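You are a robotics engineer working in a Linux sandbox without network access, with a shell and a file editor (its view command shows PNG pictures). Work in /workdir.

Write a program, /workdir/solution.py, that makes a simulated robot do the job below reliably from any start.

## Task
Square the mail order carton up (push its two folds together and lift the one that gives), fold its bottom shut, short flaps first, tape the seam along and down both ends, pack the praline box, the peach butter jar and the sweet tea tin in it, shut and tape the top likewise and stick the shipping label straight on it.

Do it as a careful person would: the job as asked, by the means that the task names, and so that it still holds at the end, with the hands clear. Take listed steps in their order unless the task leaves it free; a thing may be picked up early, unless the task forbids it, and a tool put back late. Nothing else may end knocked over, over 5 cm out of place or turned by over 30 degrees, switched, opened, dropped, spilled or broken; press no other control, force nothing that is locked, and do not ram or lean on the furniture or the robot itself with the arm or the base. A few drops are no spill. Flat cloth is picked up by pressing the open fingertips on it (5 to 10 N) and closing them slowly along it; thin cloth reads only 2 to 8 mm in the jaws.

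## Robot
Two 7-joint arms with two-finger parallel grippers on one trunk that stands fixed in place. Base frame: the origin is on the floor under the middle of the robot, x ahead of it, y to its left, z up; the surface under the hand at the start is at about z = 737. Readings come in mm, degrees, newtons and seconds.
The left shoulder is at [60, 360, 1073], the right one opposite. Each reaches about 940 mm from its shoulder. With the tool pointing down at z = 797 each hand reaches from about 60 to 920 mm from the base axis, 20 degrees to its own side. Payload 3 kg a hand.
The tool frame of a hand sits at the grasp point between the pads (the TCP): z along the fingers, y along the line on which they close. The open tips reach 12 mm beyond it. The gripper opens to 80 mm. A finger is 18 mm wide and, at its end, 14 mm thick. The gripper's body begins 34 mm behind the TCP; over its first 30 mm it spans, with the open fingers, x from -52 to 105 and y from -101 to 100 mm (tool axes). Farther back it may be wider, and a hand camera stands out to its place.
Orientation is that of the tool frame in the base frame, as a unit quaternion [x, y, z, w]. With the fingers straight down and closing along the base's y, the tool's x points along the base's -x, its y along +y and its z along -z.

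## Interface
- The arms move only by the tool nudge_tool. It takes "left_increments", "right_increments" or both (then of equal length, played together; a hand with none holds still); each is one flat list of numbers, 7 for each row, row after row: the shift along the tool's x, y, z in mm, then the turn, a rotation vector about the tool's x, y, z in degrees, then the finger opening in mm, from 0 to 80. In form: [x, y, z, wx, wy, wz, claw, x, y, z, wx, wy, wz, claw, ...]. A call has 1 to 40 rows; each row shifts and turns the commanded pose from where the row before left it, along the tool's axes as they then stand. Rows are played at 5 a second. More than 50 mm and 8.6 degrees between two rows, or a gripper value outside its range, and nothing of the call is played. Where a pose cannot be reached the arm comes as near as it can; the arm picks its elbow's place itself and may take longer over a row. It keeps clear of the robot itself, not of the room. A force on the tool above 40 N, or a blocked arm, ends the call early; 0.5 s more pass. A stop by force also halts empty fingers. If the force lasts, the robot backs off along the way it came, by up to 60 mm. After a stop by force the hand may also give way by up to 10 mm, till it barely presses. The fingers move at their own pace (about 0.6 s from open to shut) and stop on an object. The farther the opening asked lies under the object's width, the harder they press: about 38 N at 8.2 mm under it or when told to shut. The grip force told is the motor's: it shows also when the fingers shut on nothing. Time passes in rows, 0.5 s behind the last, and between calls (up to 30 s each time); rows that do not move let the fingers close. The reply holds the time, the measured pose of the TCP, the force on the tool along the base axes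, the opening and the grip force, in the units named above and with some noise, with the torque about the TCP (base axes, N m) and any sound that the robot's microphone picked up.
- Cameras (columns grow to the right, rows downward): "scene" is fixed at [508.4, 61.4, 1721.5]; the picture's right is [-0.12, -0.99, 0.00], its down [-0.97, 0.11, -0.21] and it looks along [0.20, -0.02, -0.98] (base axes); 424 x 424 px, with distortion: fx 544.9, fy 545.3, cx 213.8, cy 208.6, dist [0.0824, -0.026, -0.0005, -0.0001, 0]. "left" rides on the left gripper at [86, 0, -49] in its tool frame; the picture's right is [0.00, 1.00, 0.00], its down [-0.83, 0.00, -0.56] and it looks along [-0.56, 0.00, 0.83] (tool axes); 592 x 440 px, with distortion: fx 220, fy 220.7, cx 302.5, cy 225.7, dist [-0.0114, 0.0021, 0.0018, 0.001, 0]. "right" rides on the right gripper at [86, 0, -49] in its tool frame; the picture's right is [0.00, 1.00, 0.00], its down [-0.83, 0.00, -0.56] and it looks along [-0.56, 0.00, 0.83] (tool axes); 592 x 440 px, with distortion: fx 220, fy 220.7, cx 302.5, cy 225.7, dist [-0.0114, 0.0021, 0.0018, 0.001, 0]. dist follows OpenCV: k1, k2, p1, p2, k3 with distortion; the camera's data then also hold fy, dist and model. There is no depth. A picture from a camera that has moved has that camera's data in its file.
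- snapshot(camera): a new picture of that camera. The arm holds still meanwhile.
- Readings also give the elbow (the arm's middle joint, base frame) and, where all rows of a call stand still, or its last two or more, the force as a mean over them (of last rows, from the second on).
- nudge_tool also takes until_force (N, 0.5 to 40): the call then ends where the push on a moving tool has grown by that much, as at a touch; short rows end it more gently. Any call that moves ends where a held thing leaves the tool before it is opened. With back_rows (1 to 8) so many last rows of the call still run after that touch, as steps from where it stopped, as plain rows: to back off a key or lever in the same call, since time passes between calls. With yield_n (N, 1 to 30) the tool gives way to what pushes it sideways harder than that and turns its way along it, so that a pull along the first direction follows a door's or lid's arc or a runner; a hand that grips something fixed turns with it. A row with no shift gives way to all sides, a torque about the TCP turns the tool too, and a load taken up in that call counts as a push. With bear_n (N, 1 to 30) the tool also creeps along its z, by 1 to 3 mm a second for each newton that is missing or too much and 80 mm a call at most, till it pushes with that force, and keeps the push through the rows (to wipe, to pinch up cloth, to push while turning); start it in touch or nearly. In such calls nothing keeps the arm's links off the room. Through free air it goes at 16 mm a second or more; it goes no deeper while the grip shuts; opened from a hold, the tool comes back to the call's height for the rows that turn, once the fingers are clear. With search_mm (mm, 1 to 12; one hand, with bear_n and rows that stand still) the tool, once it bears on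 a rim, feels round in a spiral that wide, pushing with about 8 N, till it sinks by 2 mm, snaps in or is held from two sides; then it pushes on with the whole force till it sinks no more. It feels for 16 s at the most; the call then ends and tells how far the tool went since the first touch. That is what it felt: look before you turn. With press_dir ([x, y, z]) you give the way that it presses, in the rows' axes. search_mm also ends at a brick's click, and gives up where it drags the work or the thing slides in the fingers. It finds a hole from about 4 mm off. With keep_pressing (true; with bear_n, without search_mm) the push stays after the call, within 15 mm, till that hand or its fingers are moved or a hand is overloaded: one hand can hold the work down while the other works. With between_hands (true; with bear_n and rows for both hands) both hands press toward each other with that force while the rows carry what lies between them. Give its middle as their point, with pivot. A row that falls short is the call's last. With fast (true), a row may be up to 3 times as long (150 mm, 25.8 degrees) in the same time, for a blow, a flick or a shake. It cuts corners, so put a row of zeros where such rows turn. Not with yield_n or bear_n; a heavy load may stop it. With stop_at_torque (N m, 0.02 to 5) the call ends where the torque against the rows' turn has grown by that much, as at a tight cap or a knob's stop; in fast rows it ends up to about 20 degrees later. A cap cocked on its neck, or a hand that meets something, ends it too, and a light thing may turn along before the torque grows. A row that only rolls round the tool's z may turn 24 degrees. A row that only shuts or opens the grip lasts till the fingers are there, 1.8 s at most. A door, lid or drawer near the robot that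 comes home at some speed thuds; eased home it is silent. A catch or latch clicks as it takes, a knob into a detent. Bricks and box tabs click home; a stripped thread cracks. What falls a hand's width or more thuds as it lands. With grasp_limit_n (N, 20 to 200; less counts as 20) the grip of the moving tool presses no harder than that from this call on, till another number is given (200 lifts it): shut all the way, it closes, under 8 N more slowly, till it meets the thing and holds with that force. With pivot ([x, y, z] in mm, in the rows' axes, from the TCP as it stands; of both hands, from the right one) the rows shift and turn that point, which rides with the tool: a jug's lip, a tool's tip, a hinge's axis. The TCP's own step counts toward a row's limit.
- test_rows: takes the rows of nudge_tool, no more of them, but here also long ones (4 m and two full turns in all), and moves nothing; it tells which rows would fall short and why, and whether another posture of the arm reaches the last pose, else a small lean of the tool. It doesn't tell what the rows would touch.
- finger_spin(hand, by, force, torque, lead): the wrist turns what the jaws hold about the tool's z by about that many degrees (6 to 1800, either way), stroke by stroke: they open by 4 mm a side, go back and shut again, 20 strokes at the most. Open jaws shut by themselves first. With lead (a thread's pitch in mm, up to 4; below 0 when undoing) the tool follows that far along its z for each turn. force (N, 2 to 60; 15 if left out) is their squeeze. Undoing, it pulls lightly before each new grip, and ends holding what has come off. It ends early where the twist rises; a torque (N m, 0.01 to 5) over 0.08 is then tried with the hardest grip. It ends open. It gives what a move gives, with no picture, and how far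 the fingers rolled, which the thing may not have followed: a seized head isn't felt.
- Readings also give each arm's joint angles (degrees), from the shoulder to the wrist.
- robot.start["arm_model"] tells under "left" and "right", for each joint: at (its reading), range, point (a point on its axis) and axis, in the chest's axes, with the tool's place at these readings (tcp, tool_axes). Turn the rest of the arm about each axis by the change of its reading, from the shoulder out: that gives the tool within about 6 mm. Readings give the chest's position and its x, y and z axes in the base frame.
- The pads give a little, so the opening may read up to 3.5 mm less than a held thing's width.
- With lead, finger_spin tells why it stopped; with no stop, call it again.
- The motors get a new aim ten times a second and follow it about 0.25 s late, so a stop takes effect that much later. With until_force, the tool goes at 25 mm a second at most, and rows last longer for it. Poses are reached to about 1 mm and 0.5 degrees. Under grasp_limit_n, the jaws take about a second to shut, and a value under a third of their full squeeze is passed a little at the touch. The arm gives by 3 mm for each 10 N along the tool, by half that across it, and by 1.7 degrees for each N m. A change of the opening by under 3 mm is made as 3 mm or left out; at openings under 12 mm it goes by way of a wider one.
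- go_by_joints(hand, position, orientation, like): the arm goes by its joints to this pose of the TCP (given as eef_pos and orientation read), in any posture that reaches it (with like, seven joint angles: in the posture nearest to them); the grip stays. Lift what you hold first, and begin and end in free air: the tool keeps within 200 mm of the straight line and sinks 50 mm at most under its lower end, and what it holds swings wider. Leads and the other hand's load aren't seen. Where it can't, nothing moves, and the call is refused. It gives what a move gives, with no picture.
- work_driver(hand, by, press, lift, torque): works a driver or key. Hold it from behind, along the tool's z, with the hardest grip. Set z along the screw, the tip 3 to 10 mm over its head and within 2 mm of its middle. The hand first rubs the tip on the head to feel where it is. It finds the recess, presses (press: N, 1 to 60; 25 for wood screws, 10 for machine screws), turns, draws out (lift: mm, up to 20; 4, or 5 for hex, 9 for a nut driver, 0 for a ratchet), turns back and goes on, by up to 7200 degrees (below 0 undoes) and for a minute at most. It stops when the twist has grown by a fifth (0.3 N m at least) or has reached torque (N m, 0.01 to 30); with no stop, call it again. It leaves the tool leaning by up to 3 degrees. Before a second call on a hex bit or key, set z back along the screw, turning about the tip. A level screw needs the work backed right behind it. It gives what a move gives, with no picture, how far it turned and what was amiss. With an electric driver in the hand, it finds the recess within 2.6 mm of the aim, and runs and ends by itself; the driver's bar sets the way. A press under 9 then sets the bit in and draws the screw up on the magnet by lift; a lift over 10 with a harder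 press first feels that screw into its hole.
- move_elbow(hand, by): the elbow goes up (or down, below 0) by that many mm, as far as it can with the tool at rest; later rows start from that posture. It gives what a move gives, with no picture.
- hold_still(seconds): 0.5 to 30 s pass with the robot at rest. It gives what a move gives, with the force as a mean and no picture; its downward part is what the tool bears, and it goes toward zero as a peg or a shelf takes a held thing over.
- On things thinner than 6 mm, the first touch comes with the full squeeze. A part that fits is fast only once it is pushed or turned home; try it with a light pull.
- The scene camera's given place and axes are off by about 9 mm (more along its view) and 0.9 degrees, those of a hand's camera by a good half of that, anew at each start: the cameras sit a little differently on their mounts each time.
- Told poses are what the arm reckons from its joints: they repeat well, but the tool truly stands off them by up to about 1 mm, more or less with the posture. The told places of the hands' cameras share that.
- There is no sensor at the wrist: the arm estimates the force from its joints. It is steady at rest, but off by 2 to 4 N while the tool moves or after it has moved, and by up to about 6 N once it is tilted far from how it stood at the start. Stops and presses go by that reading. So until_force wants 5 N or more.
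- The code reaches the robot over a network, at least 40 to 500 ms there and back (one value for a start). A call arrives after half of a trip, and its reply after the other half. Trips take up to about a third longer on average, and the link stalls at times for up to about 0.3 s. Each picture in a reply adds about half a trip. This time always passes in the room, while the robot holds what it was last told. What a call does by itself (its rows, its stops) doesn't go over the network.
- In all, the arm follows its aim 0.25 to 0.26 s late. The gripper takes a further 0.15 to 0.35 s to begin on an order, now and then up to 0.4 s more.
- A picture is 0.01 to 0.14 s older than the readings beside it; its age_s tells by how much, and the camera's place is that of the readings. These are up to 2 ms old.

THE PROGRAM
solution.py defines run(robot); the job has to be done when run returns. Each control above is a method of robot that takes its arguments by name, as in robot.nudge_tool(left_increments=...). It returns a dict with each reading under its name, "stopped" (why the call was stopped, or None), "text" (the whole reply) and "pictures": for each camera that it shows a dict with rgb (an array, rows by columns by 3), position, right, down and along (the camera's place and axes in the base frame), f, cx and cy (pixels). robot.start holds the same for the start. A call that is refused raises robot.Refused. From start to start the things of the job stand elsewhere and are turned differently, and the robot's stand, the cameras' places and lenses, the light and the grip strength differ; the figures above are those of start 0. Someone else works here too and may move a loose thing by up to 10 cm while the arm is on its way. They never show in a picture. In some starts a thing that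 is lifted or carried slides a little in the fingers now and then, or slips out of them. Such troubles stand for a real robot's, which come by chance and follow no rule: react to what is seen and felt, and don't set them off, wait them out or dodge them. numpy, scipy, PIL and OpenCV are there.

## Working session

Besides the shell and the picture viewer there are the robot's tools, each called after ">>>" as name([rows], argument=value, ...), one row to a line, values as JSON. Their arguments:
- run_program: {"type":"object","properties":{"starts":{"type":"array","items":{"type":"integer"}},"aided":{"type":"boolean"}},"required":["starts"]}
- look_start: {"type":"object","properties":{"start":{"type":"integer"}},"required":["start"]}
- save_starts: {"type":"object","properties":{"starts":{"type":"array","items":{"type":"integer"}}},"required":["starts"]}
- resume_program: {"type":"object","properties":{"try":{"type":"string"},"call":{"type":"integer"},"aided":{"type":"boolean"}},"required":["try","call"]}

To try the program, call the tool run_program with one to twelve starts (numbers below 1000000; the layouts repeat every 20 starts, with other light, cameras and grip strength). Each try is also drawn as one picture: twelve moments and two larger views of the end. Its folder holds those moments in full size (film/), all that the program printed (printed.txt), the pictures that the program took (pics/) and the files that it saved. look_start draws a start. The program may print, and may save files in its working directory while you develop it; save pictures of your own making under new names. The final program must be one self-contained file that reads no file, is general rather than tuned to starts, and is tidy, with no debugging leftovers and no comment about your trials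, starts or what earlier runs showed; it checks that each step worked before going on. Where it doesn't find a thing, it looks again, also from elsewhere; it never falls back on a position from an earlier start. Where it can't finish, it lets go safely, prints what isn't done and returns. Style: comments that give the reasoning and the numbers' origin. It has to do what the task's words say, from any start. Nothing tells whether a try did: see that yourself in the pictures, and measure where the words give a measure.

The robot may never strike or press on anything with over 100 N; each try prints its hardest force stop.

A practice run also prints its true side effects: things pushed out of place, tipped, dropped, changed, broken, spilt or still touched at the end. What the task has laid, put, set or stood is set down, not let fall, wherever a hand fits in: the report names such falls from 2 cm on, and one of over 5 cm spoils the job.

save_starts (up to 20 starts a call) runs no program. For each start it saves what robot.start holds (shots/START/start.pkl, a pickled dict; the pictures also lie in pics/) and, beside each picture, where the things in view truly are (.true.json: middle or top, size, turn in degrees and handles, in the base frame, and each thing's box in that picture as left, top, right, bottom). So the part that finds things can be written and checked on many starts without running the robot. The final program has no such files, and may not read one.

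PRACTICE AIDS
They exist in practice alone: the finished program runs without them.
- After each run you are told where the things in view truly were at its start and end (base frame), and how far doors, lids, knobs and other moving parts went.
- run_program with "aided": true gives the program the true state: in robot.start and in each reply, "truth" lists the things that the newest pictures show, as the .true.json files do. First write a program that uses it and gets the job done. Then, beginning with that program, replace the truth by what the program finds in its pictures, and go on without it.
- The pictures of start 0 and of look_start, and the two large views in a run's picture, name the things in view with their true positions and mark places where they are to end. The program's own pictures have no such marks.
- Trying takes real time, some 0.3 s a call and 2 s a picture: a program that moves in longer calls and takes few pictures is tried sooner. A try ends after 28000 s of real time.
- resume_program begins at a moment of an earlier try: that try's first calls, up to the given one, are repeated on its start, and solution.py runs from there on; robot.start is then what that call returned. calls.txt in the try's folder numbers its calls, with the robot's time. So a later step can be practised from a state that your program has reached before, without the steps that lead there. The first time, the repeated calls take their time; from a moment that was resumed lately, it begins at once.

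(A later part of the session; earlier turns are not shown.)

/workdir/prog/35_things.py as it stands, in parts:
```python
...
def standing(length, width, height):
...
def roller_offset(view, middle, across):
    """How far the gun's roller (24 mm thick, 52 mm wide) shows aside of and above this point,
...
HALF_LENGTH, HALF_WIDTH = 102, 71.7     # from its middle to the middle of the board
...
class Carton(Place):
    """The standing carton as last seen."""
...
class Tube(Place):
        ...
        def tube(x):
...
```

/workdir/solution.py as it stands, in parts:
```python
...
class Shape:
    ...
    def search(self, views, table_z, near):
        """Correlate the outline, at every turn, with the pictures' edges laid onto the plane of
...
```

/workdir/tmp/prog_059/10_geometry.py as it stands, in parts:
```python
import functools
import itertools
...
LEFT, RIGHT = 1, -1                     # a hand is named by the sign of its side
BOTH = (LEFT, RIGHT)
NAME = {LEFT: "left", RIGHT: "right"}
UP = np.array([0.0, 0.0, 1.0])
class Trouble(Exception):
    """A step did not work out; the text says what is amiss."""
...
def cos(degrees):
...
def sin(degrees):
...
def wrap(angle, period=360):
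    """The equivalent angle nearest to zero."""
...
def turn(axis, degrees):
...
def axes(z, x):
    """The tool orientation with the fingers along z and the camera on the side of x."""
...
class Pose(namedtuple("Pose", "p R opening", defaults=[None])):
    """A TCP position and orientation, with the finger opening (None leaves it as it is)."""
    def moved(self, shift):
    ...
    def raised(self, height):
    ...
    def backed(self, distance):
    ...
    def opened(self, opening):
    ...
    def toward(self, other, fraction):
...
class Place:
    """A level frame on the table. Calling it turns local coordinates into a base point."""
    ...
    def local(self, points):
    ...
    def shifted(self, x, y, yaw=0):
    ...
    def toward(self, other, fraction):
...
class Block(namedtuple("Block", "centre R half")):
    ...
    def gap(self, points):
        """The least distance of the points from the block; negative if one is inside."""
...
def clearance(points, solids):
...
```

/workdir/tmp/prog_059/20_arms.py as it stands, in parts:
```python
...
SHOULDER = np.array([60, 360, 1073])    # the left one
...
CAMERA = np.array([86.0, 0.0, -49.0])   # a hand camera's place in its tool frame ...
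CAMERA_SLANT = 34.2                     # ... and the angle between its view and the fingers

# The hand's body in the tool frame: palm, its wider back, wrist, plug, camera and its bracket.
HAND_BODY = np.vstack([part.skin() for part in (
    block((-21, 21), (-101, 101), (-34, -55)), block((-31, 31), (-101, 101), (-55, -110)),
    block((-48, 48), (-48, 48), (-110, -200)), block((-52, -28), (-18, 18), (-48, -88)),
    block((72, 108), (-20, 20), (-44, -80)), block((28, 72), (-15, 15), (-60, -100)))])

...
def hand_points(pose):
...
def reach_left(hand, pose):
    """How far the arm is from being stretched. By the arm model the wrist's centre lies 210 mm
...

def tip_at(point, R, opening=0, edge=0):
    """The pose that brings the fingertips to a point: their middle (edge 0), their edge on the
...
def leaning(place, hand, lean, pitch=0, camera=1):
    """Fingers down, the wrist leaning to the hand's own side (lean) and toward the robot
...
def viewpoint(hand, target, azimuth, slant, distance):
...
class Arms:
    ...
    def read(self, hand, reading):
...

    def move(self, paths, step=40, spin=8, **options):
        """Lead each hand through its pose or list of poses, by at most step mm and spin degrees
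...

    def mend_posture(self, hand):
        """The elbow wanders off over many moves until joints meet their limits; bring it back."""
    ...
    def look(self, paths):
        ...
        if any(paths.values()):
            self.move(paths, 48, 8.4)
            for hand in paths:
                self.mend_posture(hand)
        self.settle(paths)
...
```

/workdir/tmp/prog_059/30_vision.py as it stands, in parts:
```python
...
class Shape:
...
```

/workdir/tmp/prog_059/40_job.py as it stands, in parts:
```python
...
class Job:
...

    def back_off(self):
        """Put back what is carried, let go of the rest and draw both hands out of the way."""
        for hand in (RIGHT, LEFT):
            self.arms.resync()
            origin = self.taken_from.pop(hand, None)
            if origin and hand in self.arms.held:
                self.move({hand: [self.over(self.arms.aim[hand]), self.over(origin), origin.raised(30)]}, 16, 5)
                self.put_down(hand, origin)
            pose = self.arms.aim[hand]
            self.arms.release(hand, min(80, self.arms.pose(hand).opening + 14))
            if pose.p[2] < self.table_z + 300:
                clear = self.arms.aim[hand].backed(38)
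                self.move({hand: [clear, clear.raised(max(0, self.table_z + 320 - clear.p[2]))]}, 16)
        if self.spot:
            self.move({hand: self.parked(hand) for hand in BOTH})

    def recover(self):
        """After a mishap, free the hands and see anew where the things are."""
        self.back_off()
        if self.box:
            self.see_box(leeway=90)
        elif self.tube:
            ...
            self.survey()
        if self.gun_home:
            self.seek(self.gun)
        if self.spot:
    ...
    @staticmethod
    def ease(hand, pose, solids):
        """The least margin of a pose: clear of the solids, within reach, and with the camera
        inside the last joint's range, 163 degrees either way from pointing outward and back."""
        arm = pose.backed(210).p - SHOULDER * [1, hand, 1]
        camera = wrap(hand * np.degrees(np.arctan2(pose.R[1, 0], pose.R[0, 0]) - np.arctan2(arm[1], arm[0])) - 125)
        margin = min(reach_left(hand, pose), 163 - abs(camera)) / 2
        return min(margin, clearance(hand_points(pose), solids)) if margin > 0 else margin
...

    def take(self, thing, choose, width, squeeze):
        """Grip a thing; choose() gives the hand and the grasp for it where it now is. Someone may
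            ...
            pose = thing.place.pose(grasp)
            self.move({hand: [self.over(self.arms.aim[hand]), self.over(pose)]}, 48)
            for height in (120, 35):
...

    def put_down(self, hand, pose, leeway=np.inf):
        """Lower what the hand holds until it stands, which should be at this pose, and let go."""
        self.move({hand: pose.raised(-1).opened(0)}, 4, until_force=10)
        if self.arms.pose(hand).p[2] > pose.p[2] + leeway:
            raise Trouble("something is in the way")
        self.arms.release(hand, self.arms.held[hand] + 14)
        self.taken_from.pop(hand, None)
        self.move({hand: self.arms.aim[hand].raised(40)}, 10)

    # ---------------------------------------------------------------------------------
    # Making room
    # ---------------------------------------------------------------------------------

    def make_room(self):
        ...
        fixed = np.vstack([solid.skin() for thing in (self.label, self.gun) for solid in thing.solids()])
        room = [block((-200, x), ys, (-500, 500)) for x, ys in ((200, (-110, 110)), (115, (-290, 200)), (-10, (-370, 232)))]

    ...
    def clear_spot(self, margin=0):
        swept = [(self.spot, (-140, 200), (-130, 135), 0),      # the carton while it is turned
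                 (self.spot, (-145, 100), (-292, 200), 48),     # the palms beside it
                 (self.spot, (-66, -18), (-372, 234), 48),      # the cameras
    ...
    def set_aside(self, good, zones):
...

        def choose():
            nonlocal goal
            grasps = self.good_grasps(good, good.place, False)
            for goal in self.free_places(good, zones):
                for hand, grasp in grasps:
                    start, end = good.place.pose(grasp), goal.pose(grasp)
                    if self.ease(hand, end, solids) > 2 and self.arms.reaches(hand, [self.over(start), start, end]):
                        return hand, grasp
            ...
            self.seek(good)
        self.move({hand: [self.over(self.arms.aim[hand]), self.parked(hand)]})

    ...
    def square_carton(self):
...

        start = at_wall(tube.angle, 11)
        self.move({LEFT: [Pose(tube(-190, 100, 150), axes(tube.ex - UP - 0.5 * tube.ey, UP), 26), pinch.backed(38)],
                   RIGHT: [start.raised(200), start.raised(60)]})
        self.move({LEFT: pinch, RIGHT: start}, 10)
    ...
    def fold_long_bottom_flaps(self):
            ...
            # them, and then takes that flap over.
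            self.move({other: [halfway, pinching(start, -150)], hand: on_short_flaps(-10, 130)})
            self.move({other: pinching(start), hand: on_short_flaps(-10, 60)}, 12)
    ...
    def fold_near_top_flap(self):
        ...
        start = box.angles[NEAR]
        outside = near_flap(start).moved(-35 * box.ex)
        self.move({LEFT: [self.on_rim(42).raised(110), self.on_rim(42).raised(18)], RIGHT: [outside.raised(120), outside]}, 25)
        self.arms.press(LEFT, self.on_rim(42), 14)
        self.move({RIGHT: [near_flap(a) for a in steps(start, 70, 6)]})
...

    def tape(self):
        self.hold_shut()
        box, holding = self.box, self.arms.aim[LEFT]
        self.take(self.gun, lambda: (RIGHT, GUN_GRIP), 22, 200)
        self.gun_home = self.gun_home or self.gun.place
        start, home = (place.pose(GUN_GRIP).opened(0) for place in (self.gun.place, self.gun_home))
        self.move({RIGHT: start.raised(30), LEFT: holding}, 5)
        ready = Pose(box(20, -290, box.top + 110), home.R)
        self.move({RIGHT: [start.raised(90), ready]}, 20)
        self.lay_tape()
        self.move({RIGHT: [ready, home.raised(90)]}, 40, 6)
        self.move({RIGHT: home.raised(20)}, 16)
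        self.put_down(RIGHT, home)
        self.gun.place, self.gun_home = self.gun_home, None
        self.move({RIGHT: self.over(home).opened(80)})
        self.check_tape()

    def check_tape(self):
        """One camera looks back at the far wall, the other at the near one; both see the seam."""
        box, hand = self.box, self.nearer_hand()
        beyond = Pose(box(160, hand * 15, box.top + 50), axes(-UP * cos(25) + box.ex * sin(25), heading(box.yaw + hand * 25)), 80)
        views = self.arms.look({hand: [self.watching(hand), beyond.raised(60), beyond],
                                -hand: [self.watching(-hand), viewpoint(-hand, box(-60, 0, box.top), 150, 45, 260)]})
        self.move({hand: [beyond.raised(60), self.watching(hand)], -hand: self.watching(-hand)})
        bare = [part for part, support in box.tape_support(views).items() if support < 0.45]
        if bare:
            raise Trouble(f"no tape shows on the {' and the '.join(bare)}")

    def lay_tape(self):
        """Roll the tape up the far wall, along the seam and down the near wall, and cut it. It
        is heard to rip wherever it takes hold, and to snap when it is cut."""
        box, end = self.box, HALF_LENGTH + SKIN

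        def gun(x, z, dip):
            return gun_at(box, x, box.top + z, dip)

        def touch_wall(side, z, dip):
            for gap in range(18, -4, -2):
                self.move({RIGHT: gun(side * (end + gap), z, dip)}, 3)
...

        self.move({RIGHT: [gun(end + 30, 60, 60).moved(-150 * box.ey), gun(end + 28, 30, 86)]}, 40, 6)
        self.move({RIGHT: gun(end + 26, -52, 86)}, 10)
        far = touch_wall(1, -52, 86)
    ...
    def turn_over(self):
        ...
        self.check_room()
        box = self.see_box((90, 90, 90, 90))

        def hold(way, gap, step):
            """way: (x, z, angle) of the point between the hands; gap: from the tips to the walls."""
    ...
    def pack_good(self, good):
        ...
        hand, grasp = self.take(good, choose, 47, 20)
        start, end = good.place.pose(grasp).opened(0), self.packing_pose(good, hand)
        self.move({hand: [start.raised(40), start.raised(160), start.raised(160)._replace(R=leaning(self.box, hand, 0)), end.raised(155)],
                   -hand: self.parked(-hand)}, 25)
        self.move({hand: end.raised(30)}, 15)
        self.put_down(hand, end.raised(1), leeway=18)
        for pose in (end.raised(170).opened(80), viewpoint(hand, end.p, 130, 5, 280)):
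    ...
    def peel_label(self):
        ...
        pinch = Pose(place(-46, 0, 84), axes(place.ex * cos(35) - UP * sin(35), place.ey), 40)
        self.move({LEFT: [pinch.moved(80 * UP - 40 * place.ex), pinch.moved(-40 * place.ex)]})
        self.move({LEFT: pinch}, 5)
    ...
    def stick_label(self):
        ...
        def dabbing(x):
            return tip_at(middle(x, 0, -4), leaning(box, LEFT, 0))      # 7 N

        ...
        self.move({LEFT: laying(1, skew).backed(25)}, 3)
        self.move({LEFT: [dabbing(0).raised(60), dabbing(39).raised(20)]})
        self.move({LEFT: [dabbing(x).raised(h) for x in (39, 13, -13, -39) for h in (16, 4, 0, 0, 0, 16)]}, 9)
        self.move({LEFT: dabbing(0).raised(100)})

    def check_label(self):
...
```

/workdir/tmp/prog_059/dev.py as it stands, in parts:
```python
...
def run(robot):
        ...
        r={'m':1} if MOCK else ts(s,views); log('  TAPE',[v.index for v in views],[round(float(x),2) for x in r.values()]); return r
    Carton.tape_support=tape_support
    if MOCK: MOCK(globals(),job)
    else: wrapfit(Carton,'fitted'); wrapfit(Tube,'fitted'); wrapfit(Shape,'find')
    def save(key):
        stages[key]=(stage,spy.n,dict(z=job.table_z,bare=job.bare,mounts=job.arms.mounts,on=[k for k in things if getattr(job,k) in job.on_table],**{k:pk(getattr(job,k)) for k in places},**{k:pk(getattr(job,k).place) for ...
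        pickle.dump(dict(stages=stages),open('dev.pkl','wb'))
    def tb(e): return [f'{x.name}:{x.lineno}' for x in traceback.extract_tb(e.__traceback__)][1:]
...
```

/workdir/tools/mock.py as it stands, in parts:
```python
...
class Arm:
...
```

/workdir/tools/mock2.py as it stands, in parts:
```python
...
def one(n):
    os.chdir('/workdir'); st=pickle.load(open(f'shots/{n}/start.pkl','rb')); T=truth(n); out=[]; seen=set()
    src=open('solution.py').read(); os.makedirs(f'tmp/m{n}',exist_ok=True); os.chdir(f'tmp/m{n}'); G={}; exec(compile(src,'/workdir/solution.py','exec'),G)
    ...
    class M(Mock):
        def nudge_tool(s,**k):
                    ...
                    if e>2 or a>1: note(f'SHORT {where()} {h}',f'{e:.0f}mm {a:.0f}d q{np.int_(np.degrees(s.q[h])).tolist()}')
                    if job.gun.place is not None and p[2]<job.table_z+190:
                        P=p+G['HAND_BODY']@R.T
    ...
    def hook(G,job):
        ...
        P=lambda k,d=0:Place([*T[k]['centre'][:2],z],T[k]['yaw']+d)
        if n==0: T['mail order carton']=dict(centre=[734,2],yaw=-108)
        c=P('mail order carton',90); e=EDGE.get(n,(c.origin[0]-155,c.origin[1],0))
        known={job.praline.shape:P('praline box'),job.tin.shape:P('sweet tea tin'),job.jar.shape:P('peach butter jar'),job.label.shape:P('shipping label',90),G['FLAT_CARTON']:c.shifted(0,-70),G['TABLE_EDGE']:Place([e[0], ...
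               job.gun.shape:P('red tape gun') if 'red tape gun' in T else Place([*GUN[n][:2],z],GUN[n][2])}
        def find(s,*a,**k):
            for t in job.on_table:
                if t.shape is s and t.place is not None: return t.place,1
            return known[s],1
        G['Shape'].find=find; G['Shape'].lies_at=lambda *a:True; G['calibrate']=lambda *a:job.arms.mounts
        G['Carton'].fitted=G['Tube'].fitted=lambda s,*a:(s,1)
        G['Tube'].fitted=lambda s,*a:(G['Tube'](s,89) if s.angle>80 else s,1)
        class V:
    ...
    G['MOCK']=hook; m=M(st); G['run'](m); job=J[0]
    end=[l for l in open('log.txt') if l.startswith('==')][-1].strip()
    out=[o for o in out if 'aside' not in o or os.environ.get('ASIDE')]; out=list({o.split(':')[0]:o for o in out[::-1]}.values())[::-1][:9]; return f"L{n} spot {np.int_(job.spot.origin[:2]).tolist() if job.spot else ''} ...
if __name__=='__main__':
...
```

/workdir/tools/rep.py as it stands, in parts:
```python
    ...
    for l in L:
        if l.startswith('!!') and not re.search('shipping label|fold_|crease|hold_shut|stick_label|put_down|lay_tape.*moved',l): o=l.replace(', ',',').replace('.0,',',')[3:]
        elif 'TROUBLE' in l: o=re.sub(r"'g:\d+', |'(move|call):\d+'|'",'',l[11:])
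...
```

```bash
cd /workdir; export OMP_NUM_THREADS=1; cat > tmp/e1.py <<'EOF'
import sys; sys.path.insert(0,'tools')
from ed import *
sub('''CAMERA_SLANT = 34.2                     # ... and the angle between its view and the fingers
''','''CAMERA_SLANT = 34.2                     # ... and the angle between its view and the fingers

# Two postures (the left arm's first six joints). Fingers that point forward would line up with
# the forearm under a high elbow, where the wrist locks; they need the elbow out at the side.
ELBOW_UP = (0, 20, 0, 100, 0, 60)
ELBOW_OUT = (-35, 45, 65, 120, -45, 65)
''')
sub('''def tip_at(point''','''def wrist_roll(hand, pose):
    """About how far the last joint is from the middle of its range (163 degrees either way),
    where the camera points outward and back."""
    arm = pose.backed(210).p - SHOULDER * [1, hand, 1]
    return wrap(hand * np.degrees(np.arctan2(pose.R[1, 0], pose.R[0, 0]) - np.arctan2(arm[1], arm[0])) - 125)


def rolling_over(hand, start, end):
    """A path on which the wrist rolls within its range, even if the other way round is shorter."""
    middle = start.toward(end, 0.5)
    astray = (wrist_roll(hand, start) + wrist_roll(hand, end)) / 2 - wrist_roll(hand, middle)
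    return [start, middle._replace(R=turn(UP, hand * astray) @ middle.R), end]


def tip_at(point''')
method('mend_posture','''
    def set_posture(self, hand, posture):
        """The elbow wanders off over many moves until joints meet their limits. Bring it back
        to this posture; the hand has to be in free air."""
        joints, aim = self.read(hand, "joint angles"), self.aim[hand]
        like = np.r_[np.multiply(posture, 3 * [hand, 1]), joints[6]]
        if abs(joints[2] - like[2]) > 25 or abs(joints[4] - like[4]) > 110:
            try:
                self.call("go_by_joints", hand=NAME[hand], position=aim.p.tolist(), like=like.tolist(),
                          orientation=Rotation.from_matrix(aim.R).as_quat().tolist())
            except self.robot.Refused:
                pass
''')
sub("self.mend_posture(hand)","self.set_posture(hand, ELBOW_UP)")
sub("self.move(paths, 48, 8.4)","self.move(paths, 36, 8.4)")
sub("def move(self, paths, step=40,","def move(self, paths, step=25,")
method('ease','''
    def ease(hand, pose, solids):
        """The least margin of a pose: clear of the solids, within reach and the wrist's range."""
        margin = min(reach_left(hand, pose), 163 - abs(wrist_roll(hand, pose))) / 2
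        return min(margin, clearance(hand_points(pose), solids)) if margin > 0 else margin
''')
sub("self.move({hand: [self.over(self.arms.aim[hand]), self.over(pose)]}, 48)","self.travel(hand, pose)")
sub('''    def take(self, thing''','''    def travel(self, hand, pose, step=36):
        self.move({hand: rolling_over(hand, self.over(self.arms.aim[hand]), self.over(pose))}, step)

    def take(self, thing''')
sub("self.arms.reaches(hand, [self.over(start), start, end])","self.can_fetch(hand, start, [end])")
sub('''    def take(self, thing''','''    def can_fetch(self, hand, pose, onward):
        return self.arms.reaches(hand, rolling_over(hand, self.over(self.arms.aim[hand]), self.over(pose)) + [pose, *onward])

    def take(self, thing''')
sub("self.move({hand: [self.over(self.arms.aim[hand]), self.parked(hand)]})","self.travel(hand, self.parked(hand))")
sub('''        def choose():
            for hand, grasp in self.good_grasps(good, good.place, True):
                pose = good.place.pose(grasp)
                if self.arms.reaches(hand, [self.over(pose), pose]):
''','''        def carrying(hand, grasp):
            return rolling_over(hand, good.place.pose(grasp).opened(0).raised(160), self.packing_pose(good, hand).raised(155))

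        def choose():
            for hand, grasp in self.good_grasps(good, good.place, True):
                if self.can_fetch(hand, good.place.pose(grasp), carrying(hand, grasp)):
''')
sub('''        start, end = good.place.pose(grasp).opened(0), self.packing_pose(good, hand)
        self.move({hand: [start.raised(40), start.raised(160), start.raised(160)._replace(R=leaning(self.box, hand, 0)), end.raised(155)],
                   -hand: self.parked(-hand)}, 25)
''','''        end = self.packing_pose(good, hand)
        self.move({hand: [self.arms.aim[hand].raised(40), *carrying(hand, grasp)], -hand: self.parked(-hand)})
''')
sub('''        start = at_wall(tube.angle, 11)
''','''        start = at_wall(tube.angle, 11)
        self.arms.set_posture(LEFT, ELBOW_OUT)
''')
sub('''            self.move({other: [halfway, pinching(start, -150)]''','''            self.arms.set_posture(other, ELBOW_OUT)
            self.move({other: [halfway, pinching(start, -150)]''')
sub('''        outside = near_flap(start).moved(-35 * box.ex)
''','''        outside = near_flap(start).moved(-35 * box.ex)
        self.arms.set_posture(RIGHT, ELBOW_OUT)
''')
sub('''        self.move({LEFT: [pinch.moved(80 * UP - 40 * place.ex)''','''        self.arms.set_posture(LEFT, ELBOW_OUT)
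        self.move({LEFT: [pinch.moved(80 * UP - 40 * place.ex)''')
sub("(115, (-290, 200))","(115, (-290, 208))")
sub("(-145, 100), (-292, 200), 48)","(-145, 100), (-292, 212), 48)")
EOF
python tmp/e1.py
python - <<'EOF'
s=open('/workdir/tools/mock2.py').read()
s=s.replace("""                    if job.gun.place is not None and p[2]""","""                    mg=np.degrees(np.minimum(s.q[h]-ARM[h].lo,ARM[h].hi-s.q[h]))
                    if mg.min()<float(os.environ.get('MG',0)): note(f'lim {where()} {h[0]}',f'q{mg.argmin()+1}')
                    if job.gun.place is not None and p[2]""")
s=s.replace("T=truth(n); out=[]","T=truth(n%20); out=[]").replace("shots/{n}/start","shots/{n%20}/start")
s=s.replace("""        if n==0: T[""","""        if n%20==0: T[""").replace("EDGE.get(n,","EDGE.get(n%20,").replace("GUN[n]","GUN[n%20]")
s=s.replace("""        def find(s,*a,**k):
""","""        if n>=20:
            rg=np.random.default_rng(n); A=Place([600,0,z],0); B=A.shifted(rg.uniform(-15,10),rg.uniform(-50,50),rg.uniform(-3,3))
            known={k:Place(B(*A.local(v.origin)),v.yaw+B.yaw) for k,v in known.items()}
        def find(s,*a,**k):
""")
s=s.replace("G['Shape'].find=find;","G['Shape'].find=find; G['roller_offset']=lambda *a:(np.zeros(2),1);")
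s=s.replace("[:9]; return","[:6]; return").replace("{end} |","{end.replace('== DONE','')} |")
open('/workdir/tools/mock2.py','w').write(s)
EOF
python tools/build.py; MG=8 python tools/mock2.py | cut -c1-300
```

```text
L0 spot [662, -24] t783  | HIT turn_over:1627 left shipping label -1; lim peel_label:1683 l q5
L1 spot [655, -51] t781  | 
L2 spot [666, -5] t786  | 
L3 spot [679, -4] t763  | lim square_carton:1278 l q5
L4 spot [627, -23] t787  | lim lay_tape:1577 r q4
L5 spot [632, 9] t779  | lim fold_long_bottom_flaps:1379 r q2
L6 spot [624, -63] t785  | lim lay_tape:1577 r q4
L7 spot [635, 35] t742  | SHORT fold_long_bottom_flaps:1379 right 7mm 3d q[138,99,-65,146,44,-10,-107]; lim fold_long_bottom_flaps:1379 r q2; SHORT see_box:989 right 245mm 70d q[-22,35,90,107,124,-33,-209]; lim see_box:989 r q6; lim peel_label:1683 l q5
L8 spot [632, -35] t768  | lim lay_tape:1577 r q4
L9 spot [613, -46] t768  | lim lay_tape:1577 r q4; HIT turn_over:1627 left shipping label -0
L10 spot [624, -62] t788  | lim lay_tape:1577 r q4
L11 spot [631, -18] t763  | 
L12 spot [666, -70] t783  | 
L13 spot [676, 23] t765  | 
L14 spot [653, -52] t785  | 
L15 spot [691, -21] t768  | 
L16 spot [653, -76] t770  | lim lay_tape:1577 r q4
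L17 spot [648, -63] t758  | lim lay_tape:1577 r q4; HIT turn_over:1626 left shipping label -0
L18 spot [674, -36] t788  | lim travel:1083 l q7; lim take:1096 l q7; lim peel_label:1683 l q5
L19 spot [644, -29] t754  | 
```

```bash
cd /workdir; export OMP_NUM_THREADS=1; python - <<'EOF'
s=open('/workdir/tools/mock2.py').read()
s=s.replace("""                    mg=np""","""                    TR[h].append((where(),p,R,s.q[h]))
                    mg=np""").replace("    J=[]\n","    J=[]; TR={h:[] for h in ARM}\n").replace("    end=[l for","    pickle.dump(TR,open('trace.pkl','wb')); end=[l for")
open('/workdir/tools/mock2.py','w').write(s)
EOF
cat > tools/post.py <<'EOF'
"""post.py 'regex of steps' : least joint margins over the mock traces for several starting postures"""
import sys,re,glob,pickle,numpy as np
sys.path.insert(0,'/workdir/tools')
from mock import ARM
from multiprocessing import Pool
LIKES=eval(sys.argv[3]); hands=sys.argv[2].split(',')
def f(d):
    TR=pickle.load(open(d,'rb')); out=[]
    for h in hands:
        T=TR[h]; I=[i for i,t in enumerate(T) if re.search(sys.argv[1],t[0])]
        if not I or (len(sys.argv)>4 and not any(T[i][2][2,2]>-.1 for i in I)): continue
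        seg=T[I[0]-1:I[-1]+1]; A=ARM[h]; row=[]
        for like in LIKES:
            q=np.r_[np.radians(like)*(3*[1 if h=='left' else -1,1]),seg[0][3][6]]; q=A.ik(q,*seg[0][1:3],200)[0]; worst=(99,0)
            for w,p,R,_ in seg:
                q,e,a=A.ik(q,p,R); m=np.degrees(np.minimum(q-A.lo,A.hi-q)); worst=min(worst,(m.min()-e,m.argmin()+1,w.split(':')[1],h[0]+d.split('/')[-2][1:],np.int_(np.degrees(q)).tolist()))
            row.append(worst)
        out.append(row)
    return out
R=[r for o in Pool(2).map(f,sorted(glob.glob('/workdir/tmp/m*/trace.pkl'))) for r in o]
for i,l in enumerate(LIKES):
    w=sorted(r[i] for r in R); print(l,[round(x[0]) for x in w[:5]],'med',round(w[len(w)//2][0]),str(w[0][1:]).replace(' ',''))
EOF
MG=3 python tools/mock2.py $(seq 0 39) | grep -v '| $' | tail -n +5 | cut -c1-200; L="[(0,20,0,100,0,60),(-18,30,32,110,-22,60),(-35,45,65,120,-45,65),(20,30,-30,110,20,60)]"; python tools/post.py 'fold_long_bottom' left,right "$L" 1;  python tools/post.py 'square_carton|stand_carton' left "$L"; python tools/post.py 'fold_near_top' right "$L";python tools/post.py 'peel_label:168|stick_label' left "$L"; sed -n '1278p;1379p;1577p;1683p' solution.py
```

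```text
L17 spot [648, -63] t758  | HIT turn_over:1626 left shipping label -0
L20 spot [654, -25] t783  | HIT turn_over:1627 left shipping label -1; lim peel_label:1683 l q5
L23 spot [682, -3] t761  | SHORT fold_long_bottom_flaps:1379 left 17mm 4d q[-63,-88,102,153,0,-33,-82]; lim fold_long_bottom_flaps:1379 l q6
L27 spot [638, 20] t743  | SHORT fold_long_bottom_flaps:1379 right 8mm 3d q[139,99,-70,150,16,-7,-83]; lim fold_long_bottom_flaps:1379 r q2; SHORT see_box:989 right 236mm 67d q[-22,33,88,108,125,-33,-
L29 spot [599, -46] t768  | lim lay_tape:1577 r q4; HIT turn_over:1627 left shipping label -0
L30 spot [612, -70] t789  | lim lay_tape:1577 r q4
L35 spot [685, -20] t767  | lim fold_long_bottom_flaps:1379 l q2
L37 spot [647, -58] t760  | HIT turn_over:1627 left shipping label -0
L38 spot [671, -59] t785  | lim fold_near_top_flap:1454 r q1
(0, 20, 0, 100, 0, 60) [12, 16, 17, 19, 19] med 22 (np.int64(5),'1380','l23',[26,18,7,137,-152,70,-12])
(-18, 30, 32, 110, -22, 60) [10, 14, 15, 17, 17] med 22 (np.int64(5),'1380','l23',[14,19,19,138,-153,71,-15])
(-35, 45, 65, 120, -45, 65) [-215, -27, -15, 1, 14] med 22 (np.int64(6),'1391','r27',[-19,28,83,116,123,-33,-209])
(20, 30, -30, 110, 20, 60) [13, 17, 18, 18, 19] med 23 (np.int64(5),'1380','l23',[39,18,-4,137,-150,68,-10])
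(0, 20, 0, 100, 0, 60) [-122, -1, 0, 0, 0] med 7 (np.int64(1),'1280','l7',[164,-71,-138,133,-164,113,-125])
(-18, 30, 32, 110, -22, 60) [-174, -170, -169, -113, -112] med -35 (np.int64(6),'1302','l13',[-101,-88,163,85,100,-33,-209])
(-35, 45, 65, 120, -45, 65) [4, 5, 9, 9, 10] med 18 (np.int64(5),'1278','l23',[-51,32,70,142,-160,20,-53])
(20, 30, -30, 110, 20, 60) [-122, -1, 0, 0, 0] med 5 (np.int64(1),'1281','l7',[164,-71,-138,133,-164,113,-125])
(0, 20, 0, 100, 0, 60) [-85, -80, -72, -71, -69] med 17 (np.int64(5),'1460','r5',[26,55,1,63,-164,-33,108])
(-18, 30, 32, 110, -22, 60) [-67, -62, -58, 10, 12] med 17 (np.int64(5),'1458','r8',[22,49,2,74,-164,-33,108])
(-35, 45, 65, 120, -45, 65) [0, 0, 11, 13, 13] med 18 (np.int64(1),'1454','r38',[164,-12,-143,147,-68,-1,-6])
(20, 30, -30, 110, 20, 60) [-82, -80, -48, -40, -9] med 18 (np.int64(3),'1456','r25',[-142,-9,164,151,-28,-6,-32])
(0, 20, 0, 100, 0, 60) [-165, -148, -55, -47, -26] med 1 (np.int64(6),'1730','l20',[20,74,48,27,142,-33,-209])
(-18, 30, 32, 110, -22, 60) [-174, -148, -55, -47, -26] med 20 (np.int64(6),'1730','l20',[16,76,64,30,125,-33,-209])
(-35, 45, 65, 120, -45, 65) [2, 2, 6, 7, 7] med 23 (np.int64(5),'1683','l0',[-52,60,55,113,-162,23,20])
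(20, 30, -30, 110, 20, 60) [-192, -148, -55, -47, -26] med 2 (np.int64(6),'1730','l20',[15,78,80,37,109,-33,-209])
        self.move({LEFT: [Pose(tube(-190, 100, 150), axes(tube.ex - UP - 0.5 * tube.ey, UP), 26), pinch.backed(38)],
            self.move({other: [halfway, pinching(start, -150)], hand: on_short_flaps(-10, 130)})
        self.move({RIGHT: [gun(-end - 16 * sin(a), 16 * cos(a), 94 - 0.95 * a) for a in steps(0, 90, 15)] + [gun(-end - 20, -15, 6)]}, 10, 4)
        self.move({LEFT: [pinch.moved(80 * UP - 40 * place.ex), pinch.moved(-40 * place.ex)]})
```

```bash
cd /workdir; export OMP_NUM_THREADS=1; sed -i 's/m.argmin()+1,/int(m.argmin()+1),/' tools/post.py; L="[(-35,45,65,120,-45,65),(-42,62,78,120,-60,72),(-45,80,88,120,-78,80)]"; for g in .15 0; do sed -i "s/g\[2\]-=[.0-9]*\*q/g[2]-=$g*q/" tools/mock.py; echo pull $g; python tools/post.py 'square_carton|stand_carton' left "$L"; python tools/post.py 'fold_near_top' right "$L";python tools/post.py 'peel_label:168|stick_label' left "$L"; done; sed -i "s/g\[2\]-=[.0-9]*\*q/g[2]-=.15*q/" tools/mock.py; python tools/qs.py '059_start84' l 'square_carton|see_tube|stand_' 14; python tools/qs.py '059_start84' l 'turn_over' 14
```

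```text
pull .15
(-35, 45, 65, 120, -45, 65) [4, 5, 9, 9, 10] med 18 (5,'1278','l23',[-51,32,70,142,-160,20,-53])
(-42, 62, 78, 120, -60, 72) [8, 10, 11, 12, 12] med 20 (5,'1278','l23',[-55,37,71,142,-155,22,-62])
(-45, 80, 88, 120, -78, 80) [10, 13, 13, 13, 14] med 20 (5,'1278','l23',[-33,38,60,144,-154,52,-79])
(-35, 45, 65, 120, -45, 65) [0, 0, 11, 13, 13] med 18 (1,'1454','r38',[164,-12,-143,147,-68,-1,-6])
(-42, 62, 78, 120, -60, 72) [14, 16, 17, 18, 18] med 23 (1,'1454','r29',[150,56,-100,155,88,47,-110])
(-45, 80, 88, 120, -78, 80) [16, 18, 19, 19, 20] med 25 (1,'1454','r29',[147,68,-99,155,93,58,-109])
(-35, 45, 65, 120, -45, 65) [2, 2, 6, 7, 7] med 23 (5,'1683','l0',[-52,60,55,113,-162,23,20])
(-42, 62, 78, 120, -60, 72) [4, 4, 9, 9, 10] med 23 (5,'1683','l0',[-55,64,58,113,-160,25,14])
(-45, 80, 88, 120, -78, 80) [6, 7, 10, 10, 11] med 21 (5,'1683','l0',[-58,69,61,114,-157,26,6])
pull 0
(-35, 45, 65, 120, -45, 65) [-5, -1, 0, 0, 0] med 10 (3,'1278','l26',[-125,-6,164,143,-164,18,-3])
(-42, 62, 78, 120, -60, 72) [9, 9, 10, 11, 11] med 20 (5,'1278','l27',[-65,32,82,153,-154,27,-56])
(-45, 80, 88, 120, -78, 80) [9, 12, 13, 13, 13] med 20 (5,'1278','l23',[-12,44,47,141,-155,74,-90])
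(-35, 45, 65, 120, -45, 65) [9, 11, 11, 11, 11] med 15 (1,'1454','r29',[155,40,-104,156,79,32,-108])
(-42, 62, 78, 120, -60, 72) [14, 15, 17, 18, 18] med 23 (1,'1454','r29',[150,55,-100,155,87,46,-109])
(-45, 80, 88, 120, -78, 80) [17, 18, 20, 20, 20] med 25 (1,'1454','r29',[147,69,-99,155,93,59,-109])
(-35, 45, 65, 120, -45, 65) [3, 3, 8, 8, 9] med 23 (5,'1683','l0',[-53,62,57,113,-161,24,17])
(-42, 62, 78, 120, -60, 72) [6, 6, 10, 10, 11] med 21 (5,'1683','l0',[-57,68,61,114,-158,26,7])
(-45, 80, 88, 120, -78, 80) [7, 8, 9, 10, 12] med 19 (5,'1683','l0',[-60,73,63,115,-156,28,0])
84 968[-11,-22,46,146,30,39,-31] 968[21,-16,13,147,11,35,-18] 1242[44,54,17,119,-121,98,-103] 1266[19,39,43,133,-126,103,62] 1272[-26,39,69,94,-38,73,55]
84 1577[12,4,5,131,65,45,-116] 1578[5,18,5,130,95,69,-148] 1582[3,29,6,113,95,80,-67] 1583[2,37,6,109,98,79,-58] 1585[1,34,8,121,100,80,-66] 1587[3,42,7,106,92,66,32] 1590[10,9,4,121,46,47,-11]
```

```bash
cd /workdir; export OMP_NUM_THREADS=1; cat > tmp/e2.py <<'EOF'
import sys; sys.path.insert(0,'tools')
from ed import *
sub("ELBOW_OUT = (-35, 45, 65, 120, -45, 65)","ELBOW_OUT = (-45, 80, 88, 120, -78, 80)")
sub("            self.arms.set_posture(other, ELBOW_OUT)\n","")
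sub("axes(tube.ex - UP - 0.5 * tube.ey, UP)","axes(tube.ex - UP + 0.2 * tube.ey, UP)")
method('set_posture','''
    def go_by_joints(self, hand, pose, posture):
        like = np.r_[np.multiply(posture, 3 * [hand, 1]), self.read(hand, "joint angles")[6]]
        self.call("go_by_joints", hand=NAME[hand], position=pose.p.tolist(), like=like.tolist(),
                  orientation=Rotation.from_matrix(pose.R).as_quat().tolist())
        self.resync([hand])

    def set_posture(self, hand, posture):
        """The elbow wanders off over many moves until joints meet their limits. Bring it back
        to this posture, if that can be done; the hand has to be in free air."""
        joints = hand * self.read(hand, "joint angles")
        if abs(joints[2] - posture[2]) > 25 or abs(joints[4] - posture[4]) > 110:
            with contextlib.suppress(self.robot.Refused):
                self.go_by_joints(hand, self.aim[hand], posture)
''')
sub("import functools","import contextlib\nimport functools")
method('back_off','''
    def back_off(self):
        """Put back what is carried, let go of the rest and draw both hands out of the way."""
        for hand in (RIGHT, LEFT):
            self.arms.resync()
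            if hand in self.arms.held and hand in self.taken_from:
                origin = self.taken_from[hand]
                self.travel(hand, origin, 16)
                self.put_down(hand, origin)
            self.taken_from.pop(hand, None)
            self.arms.release(hand, min(80, self.arms.pose(hand).opening + 14))
            if self.arms.aim[hand].p[2] < self.table_z + 280:
                with contextlib.suppress(Trouble):
                    self.move({hand: self.arms.aim[hand].backed(38)}, 10)       # out from between the flaps
                self.move({hand: self.over(self.arms.aim[hand])}, 16)
        for hand in BOTH if self.spot else ():
            if self.arms.reaches(hand, self.parked(hand)):
                self.move({hand: self.parked(hand)})
            else:
                self.arms.go_by_joints(hand, self.parked(hand), ELBOW_UP)
''')
method('put_down','''
    def put_down(self, hand, pose, leeway=np.inf):
        """Lower what the hand holds until it stands, and let go. That should be at this pose,
        but it may have slid down in the fingers, so the last 30 mm go by feel."""
        if self.arms.aim[hand].p[2] > pose.p[2] + 30:
            self.move({hand: pose.raised(30).opened(0)}, 15)
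        self.move({hand: pose.raised(-1).opened(0)}, 4, until_force=10)
        if self.arms.pose(hand).p[2] > pose.p[2] + leeway:
            raise Trouble("something is in the way")
        self.arms.release(hand, self.arms.held[hand] + 14)
        del self.taken_from[hand]
        self.move({hand: self.arms.aim[hand].raised(40)}, 10)
''')
sub('''        self.move({hand: end.raised(30)}, 15)
        self.put_down''','''        self.put_down''')
method('tape','''
    def tape(self):
        self.hold_shut()
        self.take_gun()
        self.lay_tape()
        self.put_gun_back()
        self.check_tape()

    def gun_beside_box(self):
        """The gun between its place and the carton, still on its side."""
        return Pose(self.box(20, -290, self.box.top + 110), self.gun_home.pose(GUN_GRIP).R)

    def take_gun(self):
        """Bring the gun over the carton, nose down. There the left camera shows whether its roller
        is where the grip puts it. A gun that has slid in the fingers is put back and taken anew."""
        box, holding = self.box, self.arms.aim[LEFT]
        way_in = [gun_at(box, 134, box.top + 60, 60).moved(-150 * box.ey), gun_at(box, 120, box.top + 50, 86)]
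        for _ in range(5):
            self.take(self.gun, lambda: (RIGHT, GUN_GRIP), 22, 200)
            self.gun_home = self.gun_home or self.gun.place
            self.move({RIGHT: self.arms.aim[RIGHT].raised(30), LEFT: holding}, 5)
            self.move({RIGHT: [self.arms.aim[RIGHT].raised(60), self.gun_beside_box(), *way_in]}, 20, 6)
            self.move({RIGHT: gun_at(box, 84, box.top + 36, 92)}, 10)
            self.arms.wait(0.5)
            offset, support = roller_offset(self.arms.picture(LEFT), box(84, 0, box.top + 36), box.ey)
            if support > 0.35 and abs(offset).max() < 7:
                return
            self.move({RIGHT: way_in[::-1]}, 20, 6)
            self.put_gun_back()
        raise Trouble("the tape gun does not sit right in the fingers")

    def put_gun_back(self):
        home = self.gun_home.pose(GUN_GRIP).opened(0)
        self.move({RIGHT: [self.gun_beside_box(), home.raised(90)]}, spin=6)
        self.put_down(RIGHT, home)
        self.gun.place = self.gun_home
        self.move({RIGHT: self.over(home).opened(80)})
''')
sub("self.move({RIGHT: [gun(end + 30, 60, 60).moved(-150 * box.ey), gun(end + 28, 30, 86)]}, 40, 6)\n        self.move({RIGHT: gun(end + 26, -52, 86)}, 10)","self.move({RIGHT: [gun(end + 28, 30, 86), gun(end + 26, -52, 86)]}, 10)")
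sub('''        if self.gun_home:
            self.seek(self.gun)''','''        if self.gun_home:
            self.seek(self.gun)''')
method('peel_label','''
    def see_label(self):
        for _ in range(4):
            before = self.label.place
            views = self.arms.look({LEFT: [self.parked(LEFT), viewpoint(LEFT, before(-20, 0, 75), 150, 50, 230)]})
            if not self.spot_thing(self.label, views, before):
                self.seek(self.label)
            elif np.linalg.norm(self.label.place.origin - before.origin) < 8:
                return
        raise Trouble("the label cannot be made out on its feeder")

    def peeling(self):
        """The poses before the label, pinching its free end (which has no glue), and with the
        label drawn up and back off the feeder."""
        place = self.label.place
        pinch = Pose(place(-46, 0, 84), axes(place.ex * cos(35) - UP * sin(35), place.ey), 40)
        return pinch.moved(-40 * place.ex), pinch, pinch.moved(66 * UP - 88 * place.ex).opened(0)

    def make_way_to_label(self):
        """The hand comes at the label low down. If the parcel is in its way, push it along the
        table's edge with two spread fingers, which keep it from turning."""
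        before, pinch, peeled = self.peeling()
        swept = np.vstack([hand_points(pose) for pose in (before, pinch, pinch.toward(peeled, 0.5), peeled)])
        for _ in range(3):
            box = self.see_box((90, 90, 90, 90))
            parcel = standing(2 * HALF_LENGTH, 2 * HALF_WIDTH, box.top)
            if parcel.gap(box.local(swept)) > 10:
                return
            shift = next(s for s in itertools.count(0, 5) if parcel.gap(box.local(swept + s * self.edge.ey)) > 22)
            beside = tip_at(box(0, HALF_WIDTH + 12, 64), leaning(box, LEFT, 15), 80, -1)
            self.move({LEFT: [beside.raised(120), beside.raised(55)]})
            self.move({LEFT: [beside, beside.moved(-(shift + 10) * self.edge.ey)]}, 5)
            self.move({LEFT: self.arms.aim[LEFT].moved(20 * box.ey + 120 * UP)}, 15)
        raise Trouble("the parcel stays in the way to the label")

    def peel_label(self):
        before, pinch, peeled = self.peeling()
        self.arms.set_posture(LEFT, ELBOW_OUT)
        self.move({LEFT: before.raised(100)})
        self.move({LEFT: before}, 10)
        self.move({LEFT: pinch}, 5)
        if not self.arms.grip(LEFT, 200, -1, 2):
            raise Trouble("the fingers do not shut on the label")
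        self.move({LEFT: peeled}, 4)
''')
sub('''        box = self.see_box((90, 90, 90, 90))
        self.peel_label()
''','''        self.see_label()
        self.make_way_to_label()
        self.see_label()
        self.peel_label()
        box = self.box
''')
sub('''    Carton.tape_support=tape_support
''','''    Carton.tape_support=tape_support
    ro=roller_offset
    def ro2(v,m,a):
        r=ro(v,m,a); log('  ROLLER',v.index,r[0],f's{r[1]:.2f}'); return r
    globals()['roller_offset']=ro2
''')
EOF
python tmp/e2.py; python - <<'EOF'
s=open('/workdir/tools/mock2.py').read()
s=s.replace("""        G['Tube'].fitted=lambda s,*a:(G""","""        def cf(s,*a):
            ys=[s.local(t[1])[1] for t in TR['left'] if 'make_way' in t[0] and t[1][2]<z+80]
            if ys and min(ys)<80: out.append(f'push {85-min(ys):.0f}'); s=G['Carton'](s.shifted(0,min(ys)-85),s.hinge,s.angles.values())
            return s,1
        G['Carton'].fitted=cf
        G['Tube'].fitted=lambda s,*a:(G""")
open('/workdir/tools/mock2.py','w').write(s)
EOF
python tools/build.py; MG=4 python tools/mock2.py $(seq 0 39) | grep -v '| $' | cut -c1-200
```

```text
L0 spot [662, -24] t795  | HIT turn_over:1655 left shipping label -1
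L9 spot [613, -46] t796  | lim lay_tape:1605 r q4; HIT turn_over:1655 left shipping label -0; push 100
L10 spot [624, -62] t800  | lim lay_tape:1605 r q4
L16 spot [653, -76] t798  | push 90; SHORT stick_label:1783 left 15mm 1d q[34,68,25,34,-24,80,-41]
L17 spot [648, -63] t769  | HIT turn_over:1654 left shipping label -0
L18 spot [674, -36] t798  | lim travel:1090 l q7; lim take:1103 l q7
L20 spot [654, -25] t795  | HIT turn_over:1655 left shipping label -1
L29 spot [599, -46] t796  | lim lay_tape:1605 r q4; HIT turn_over:1655 left shipping label -0; push 100
L30 spot [612, -70] t800  | lim lay_tape:1605 r q4
L36 spot [645, -78] t817  | push 95; SHORT stick_label:1783 left 24mm 3d q[42,72,3,27,-3,83,-43]
L37 spot [647, -58] t771  | HIT turn_over:1655 left shipping label -0
```

```bash
cd /workdir; export OMP_NUM_THREADS=1; cat > tmp/e3.py <<'EOF'
import sys; sys.path.insert(0,'tools')
from ed import *
sub("return tip_at(middle(x, 0, -4), leaning(box, LEFT, 0))      # 7 N","return tip_at(middle(x, 0, -4), leaning(box, RIGHT, 0))     # 7 N")
sub('''        self.move({LEFT: [dabbing(0).raised(60), dabbing(39).raised(20)]})
        self.move({LEFT: [dabbing(x).raised(h) for x in (39, 13, -13, -39) for h in (16, 4, 0, 0, 0, 16)]}, 9)
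        self.move({LEFT: dabbing(0).raised(100)})
''','''        self.move({LEFT: [self.arms.aim[LEFT].raised(100), self.arms.aim[LEFT].moved(200 * UP + 250 * box.ey), self.parked(LEFT)]})
        self.move({RIGHT: [dabbing(39).raised(70), dabbing(39).raised(20)]})
        self.move({RIGHT: [dabbing(x).raised(h) for x in (39, 13, -13, -39) for h in (16, 4, 0, 0, 0, 16)]}, 9)
        self.move({RIGHT: dabbing(-39).raised(100)})
''')
EOF
python tmp/e3.py; python tools/build.py; MG=4 python tools/mock2.py $(seq 0 39) | grep -v '| $' | grep -v 'HIT turn' | cut -c1-200
```

```text
L10 spot [624, -62] t806  | lim lay_tape:1605 r q4
L16 spot [653, -76] t805  | push 90
L18 spot [674, -36] t805  | lim travel:1090 l q7; lim take:1103 l q7
L30 spot [612, -70] t807  | lim lay_tape:1605 r q4
L36 spot [645, -78] t824  | push 95
```

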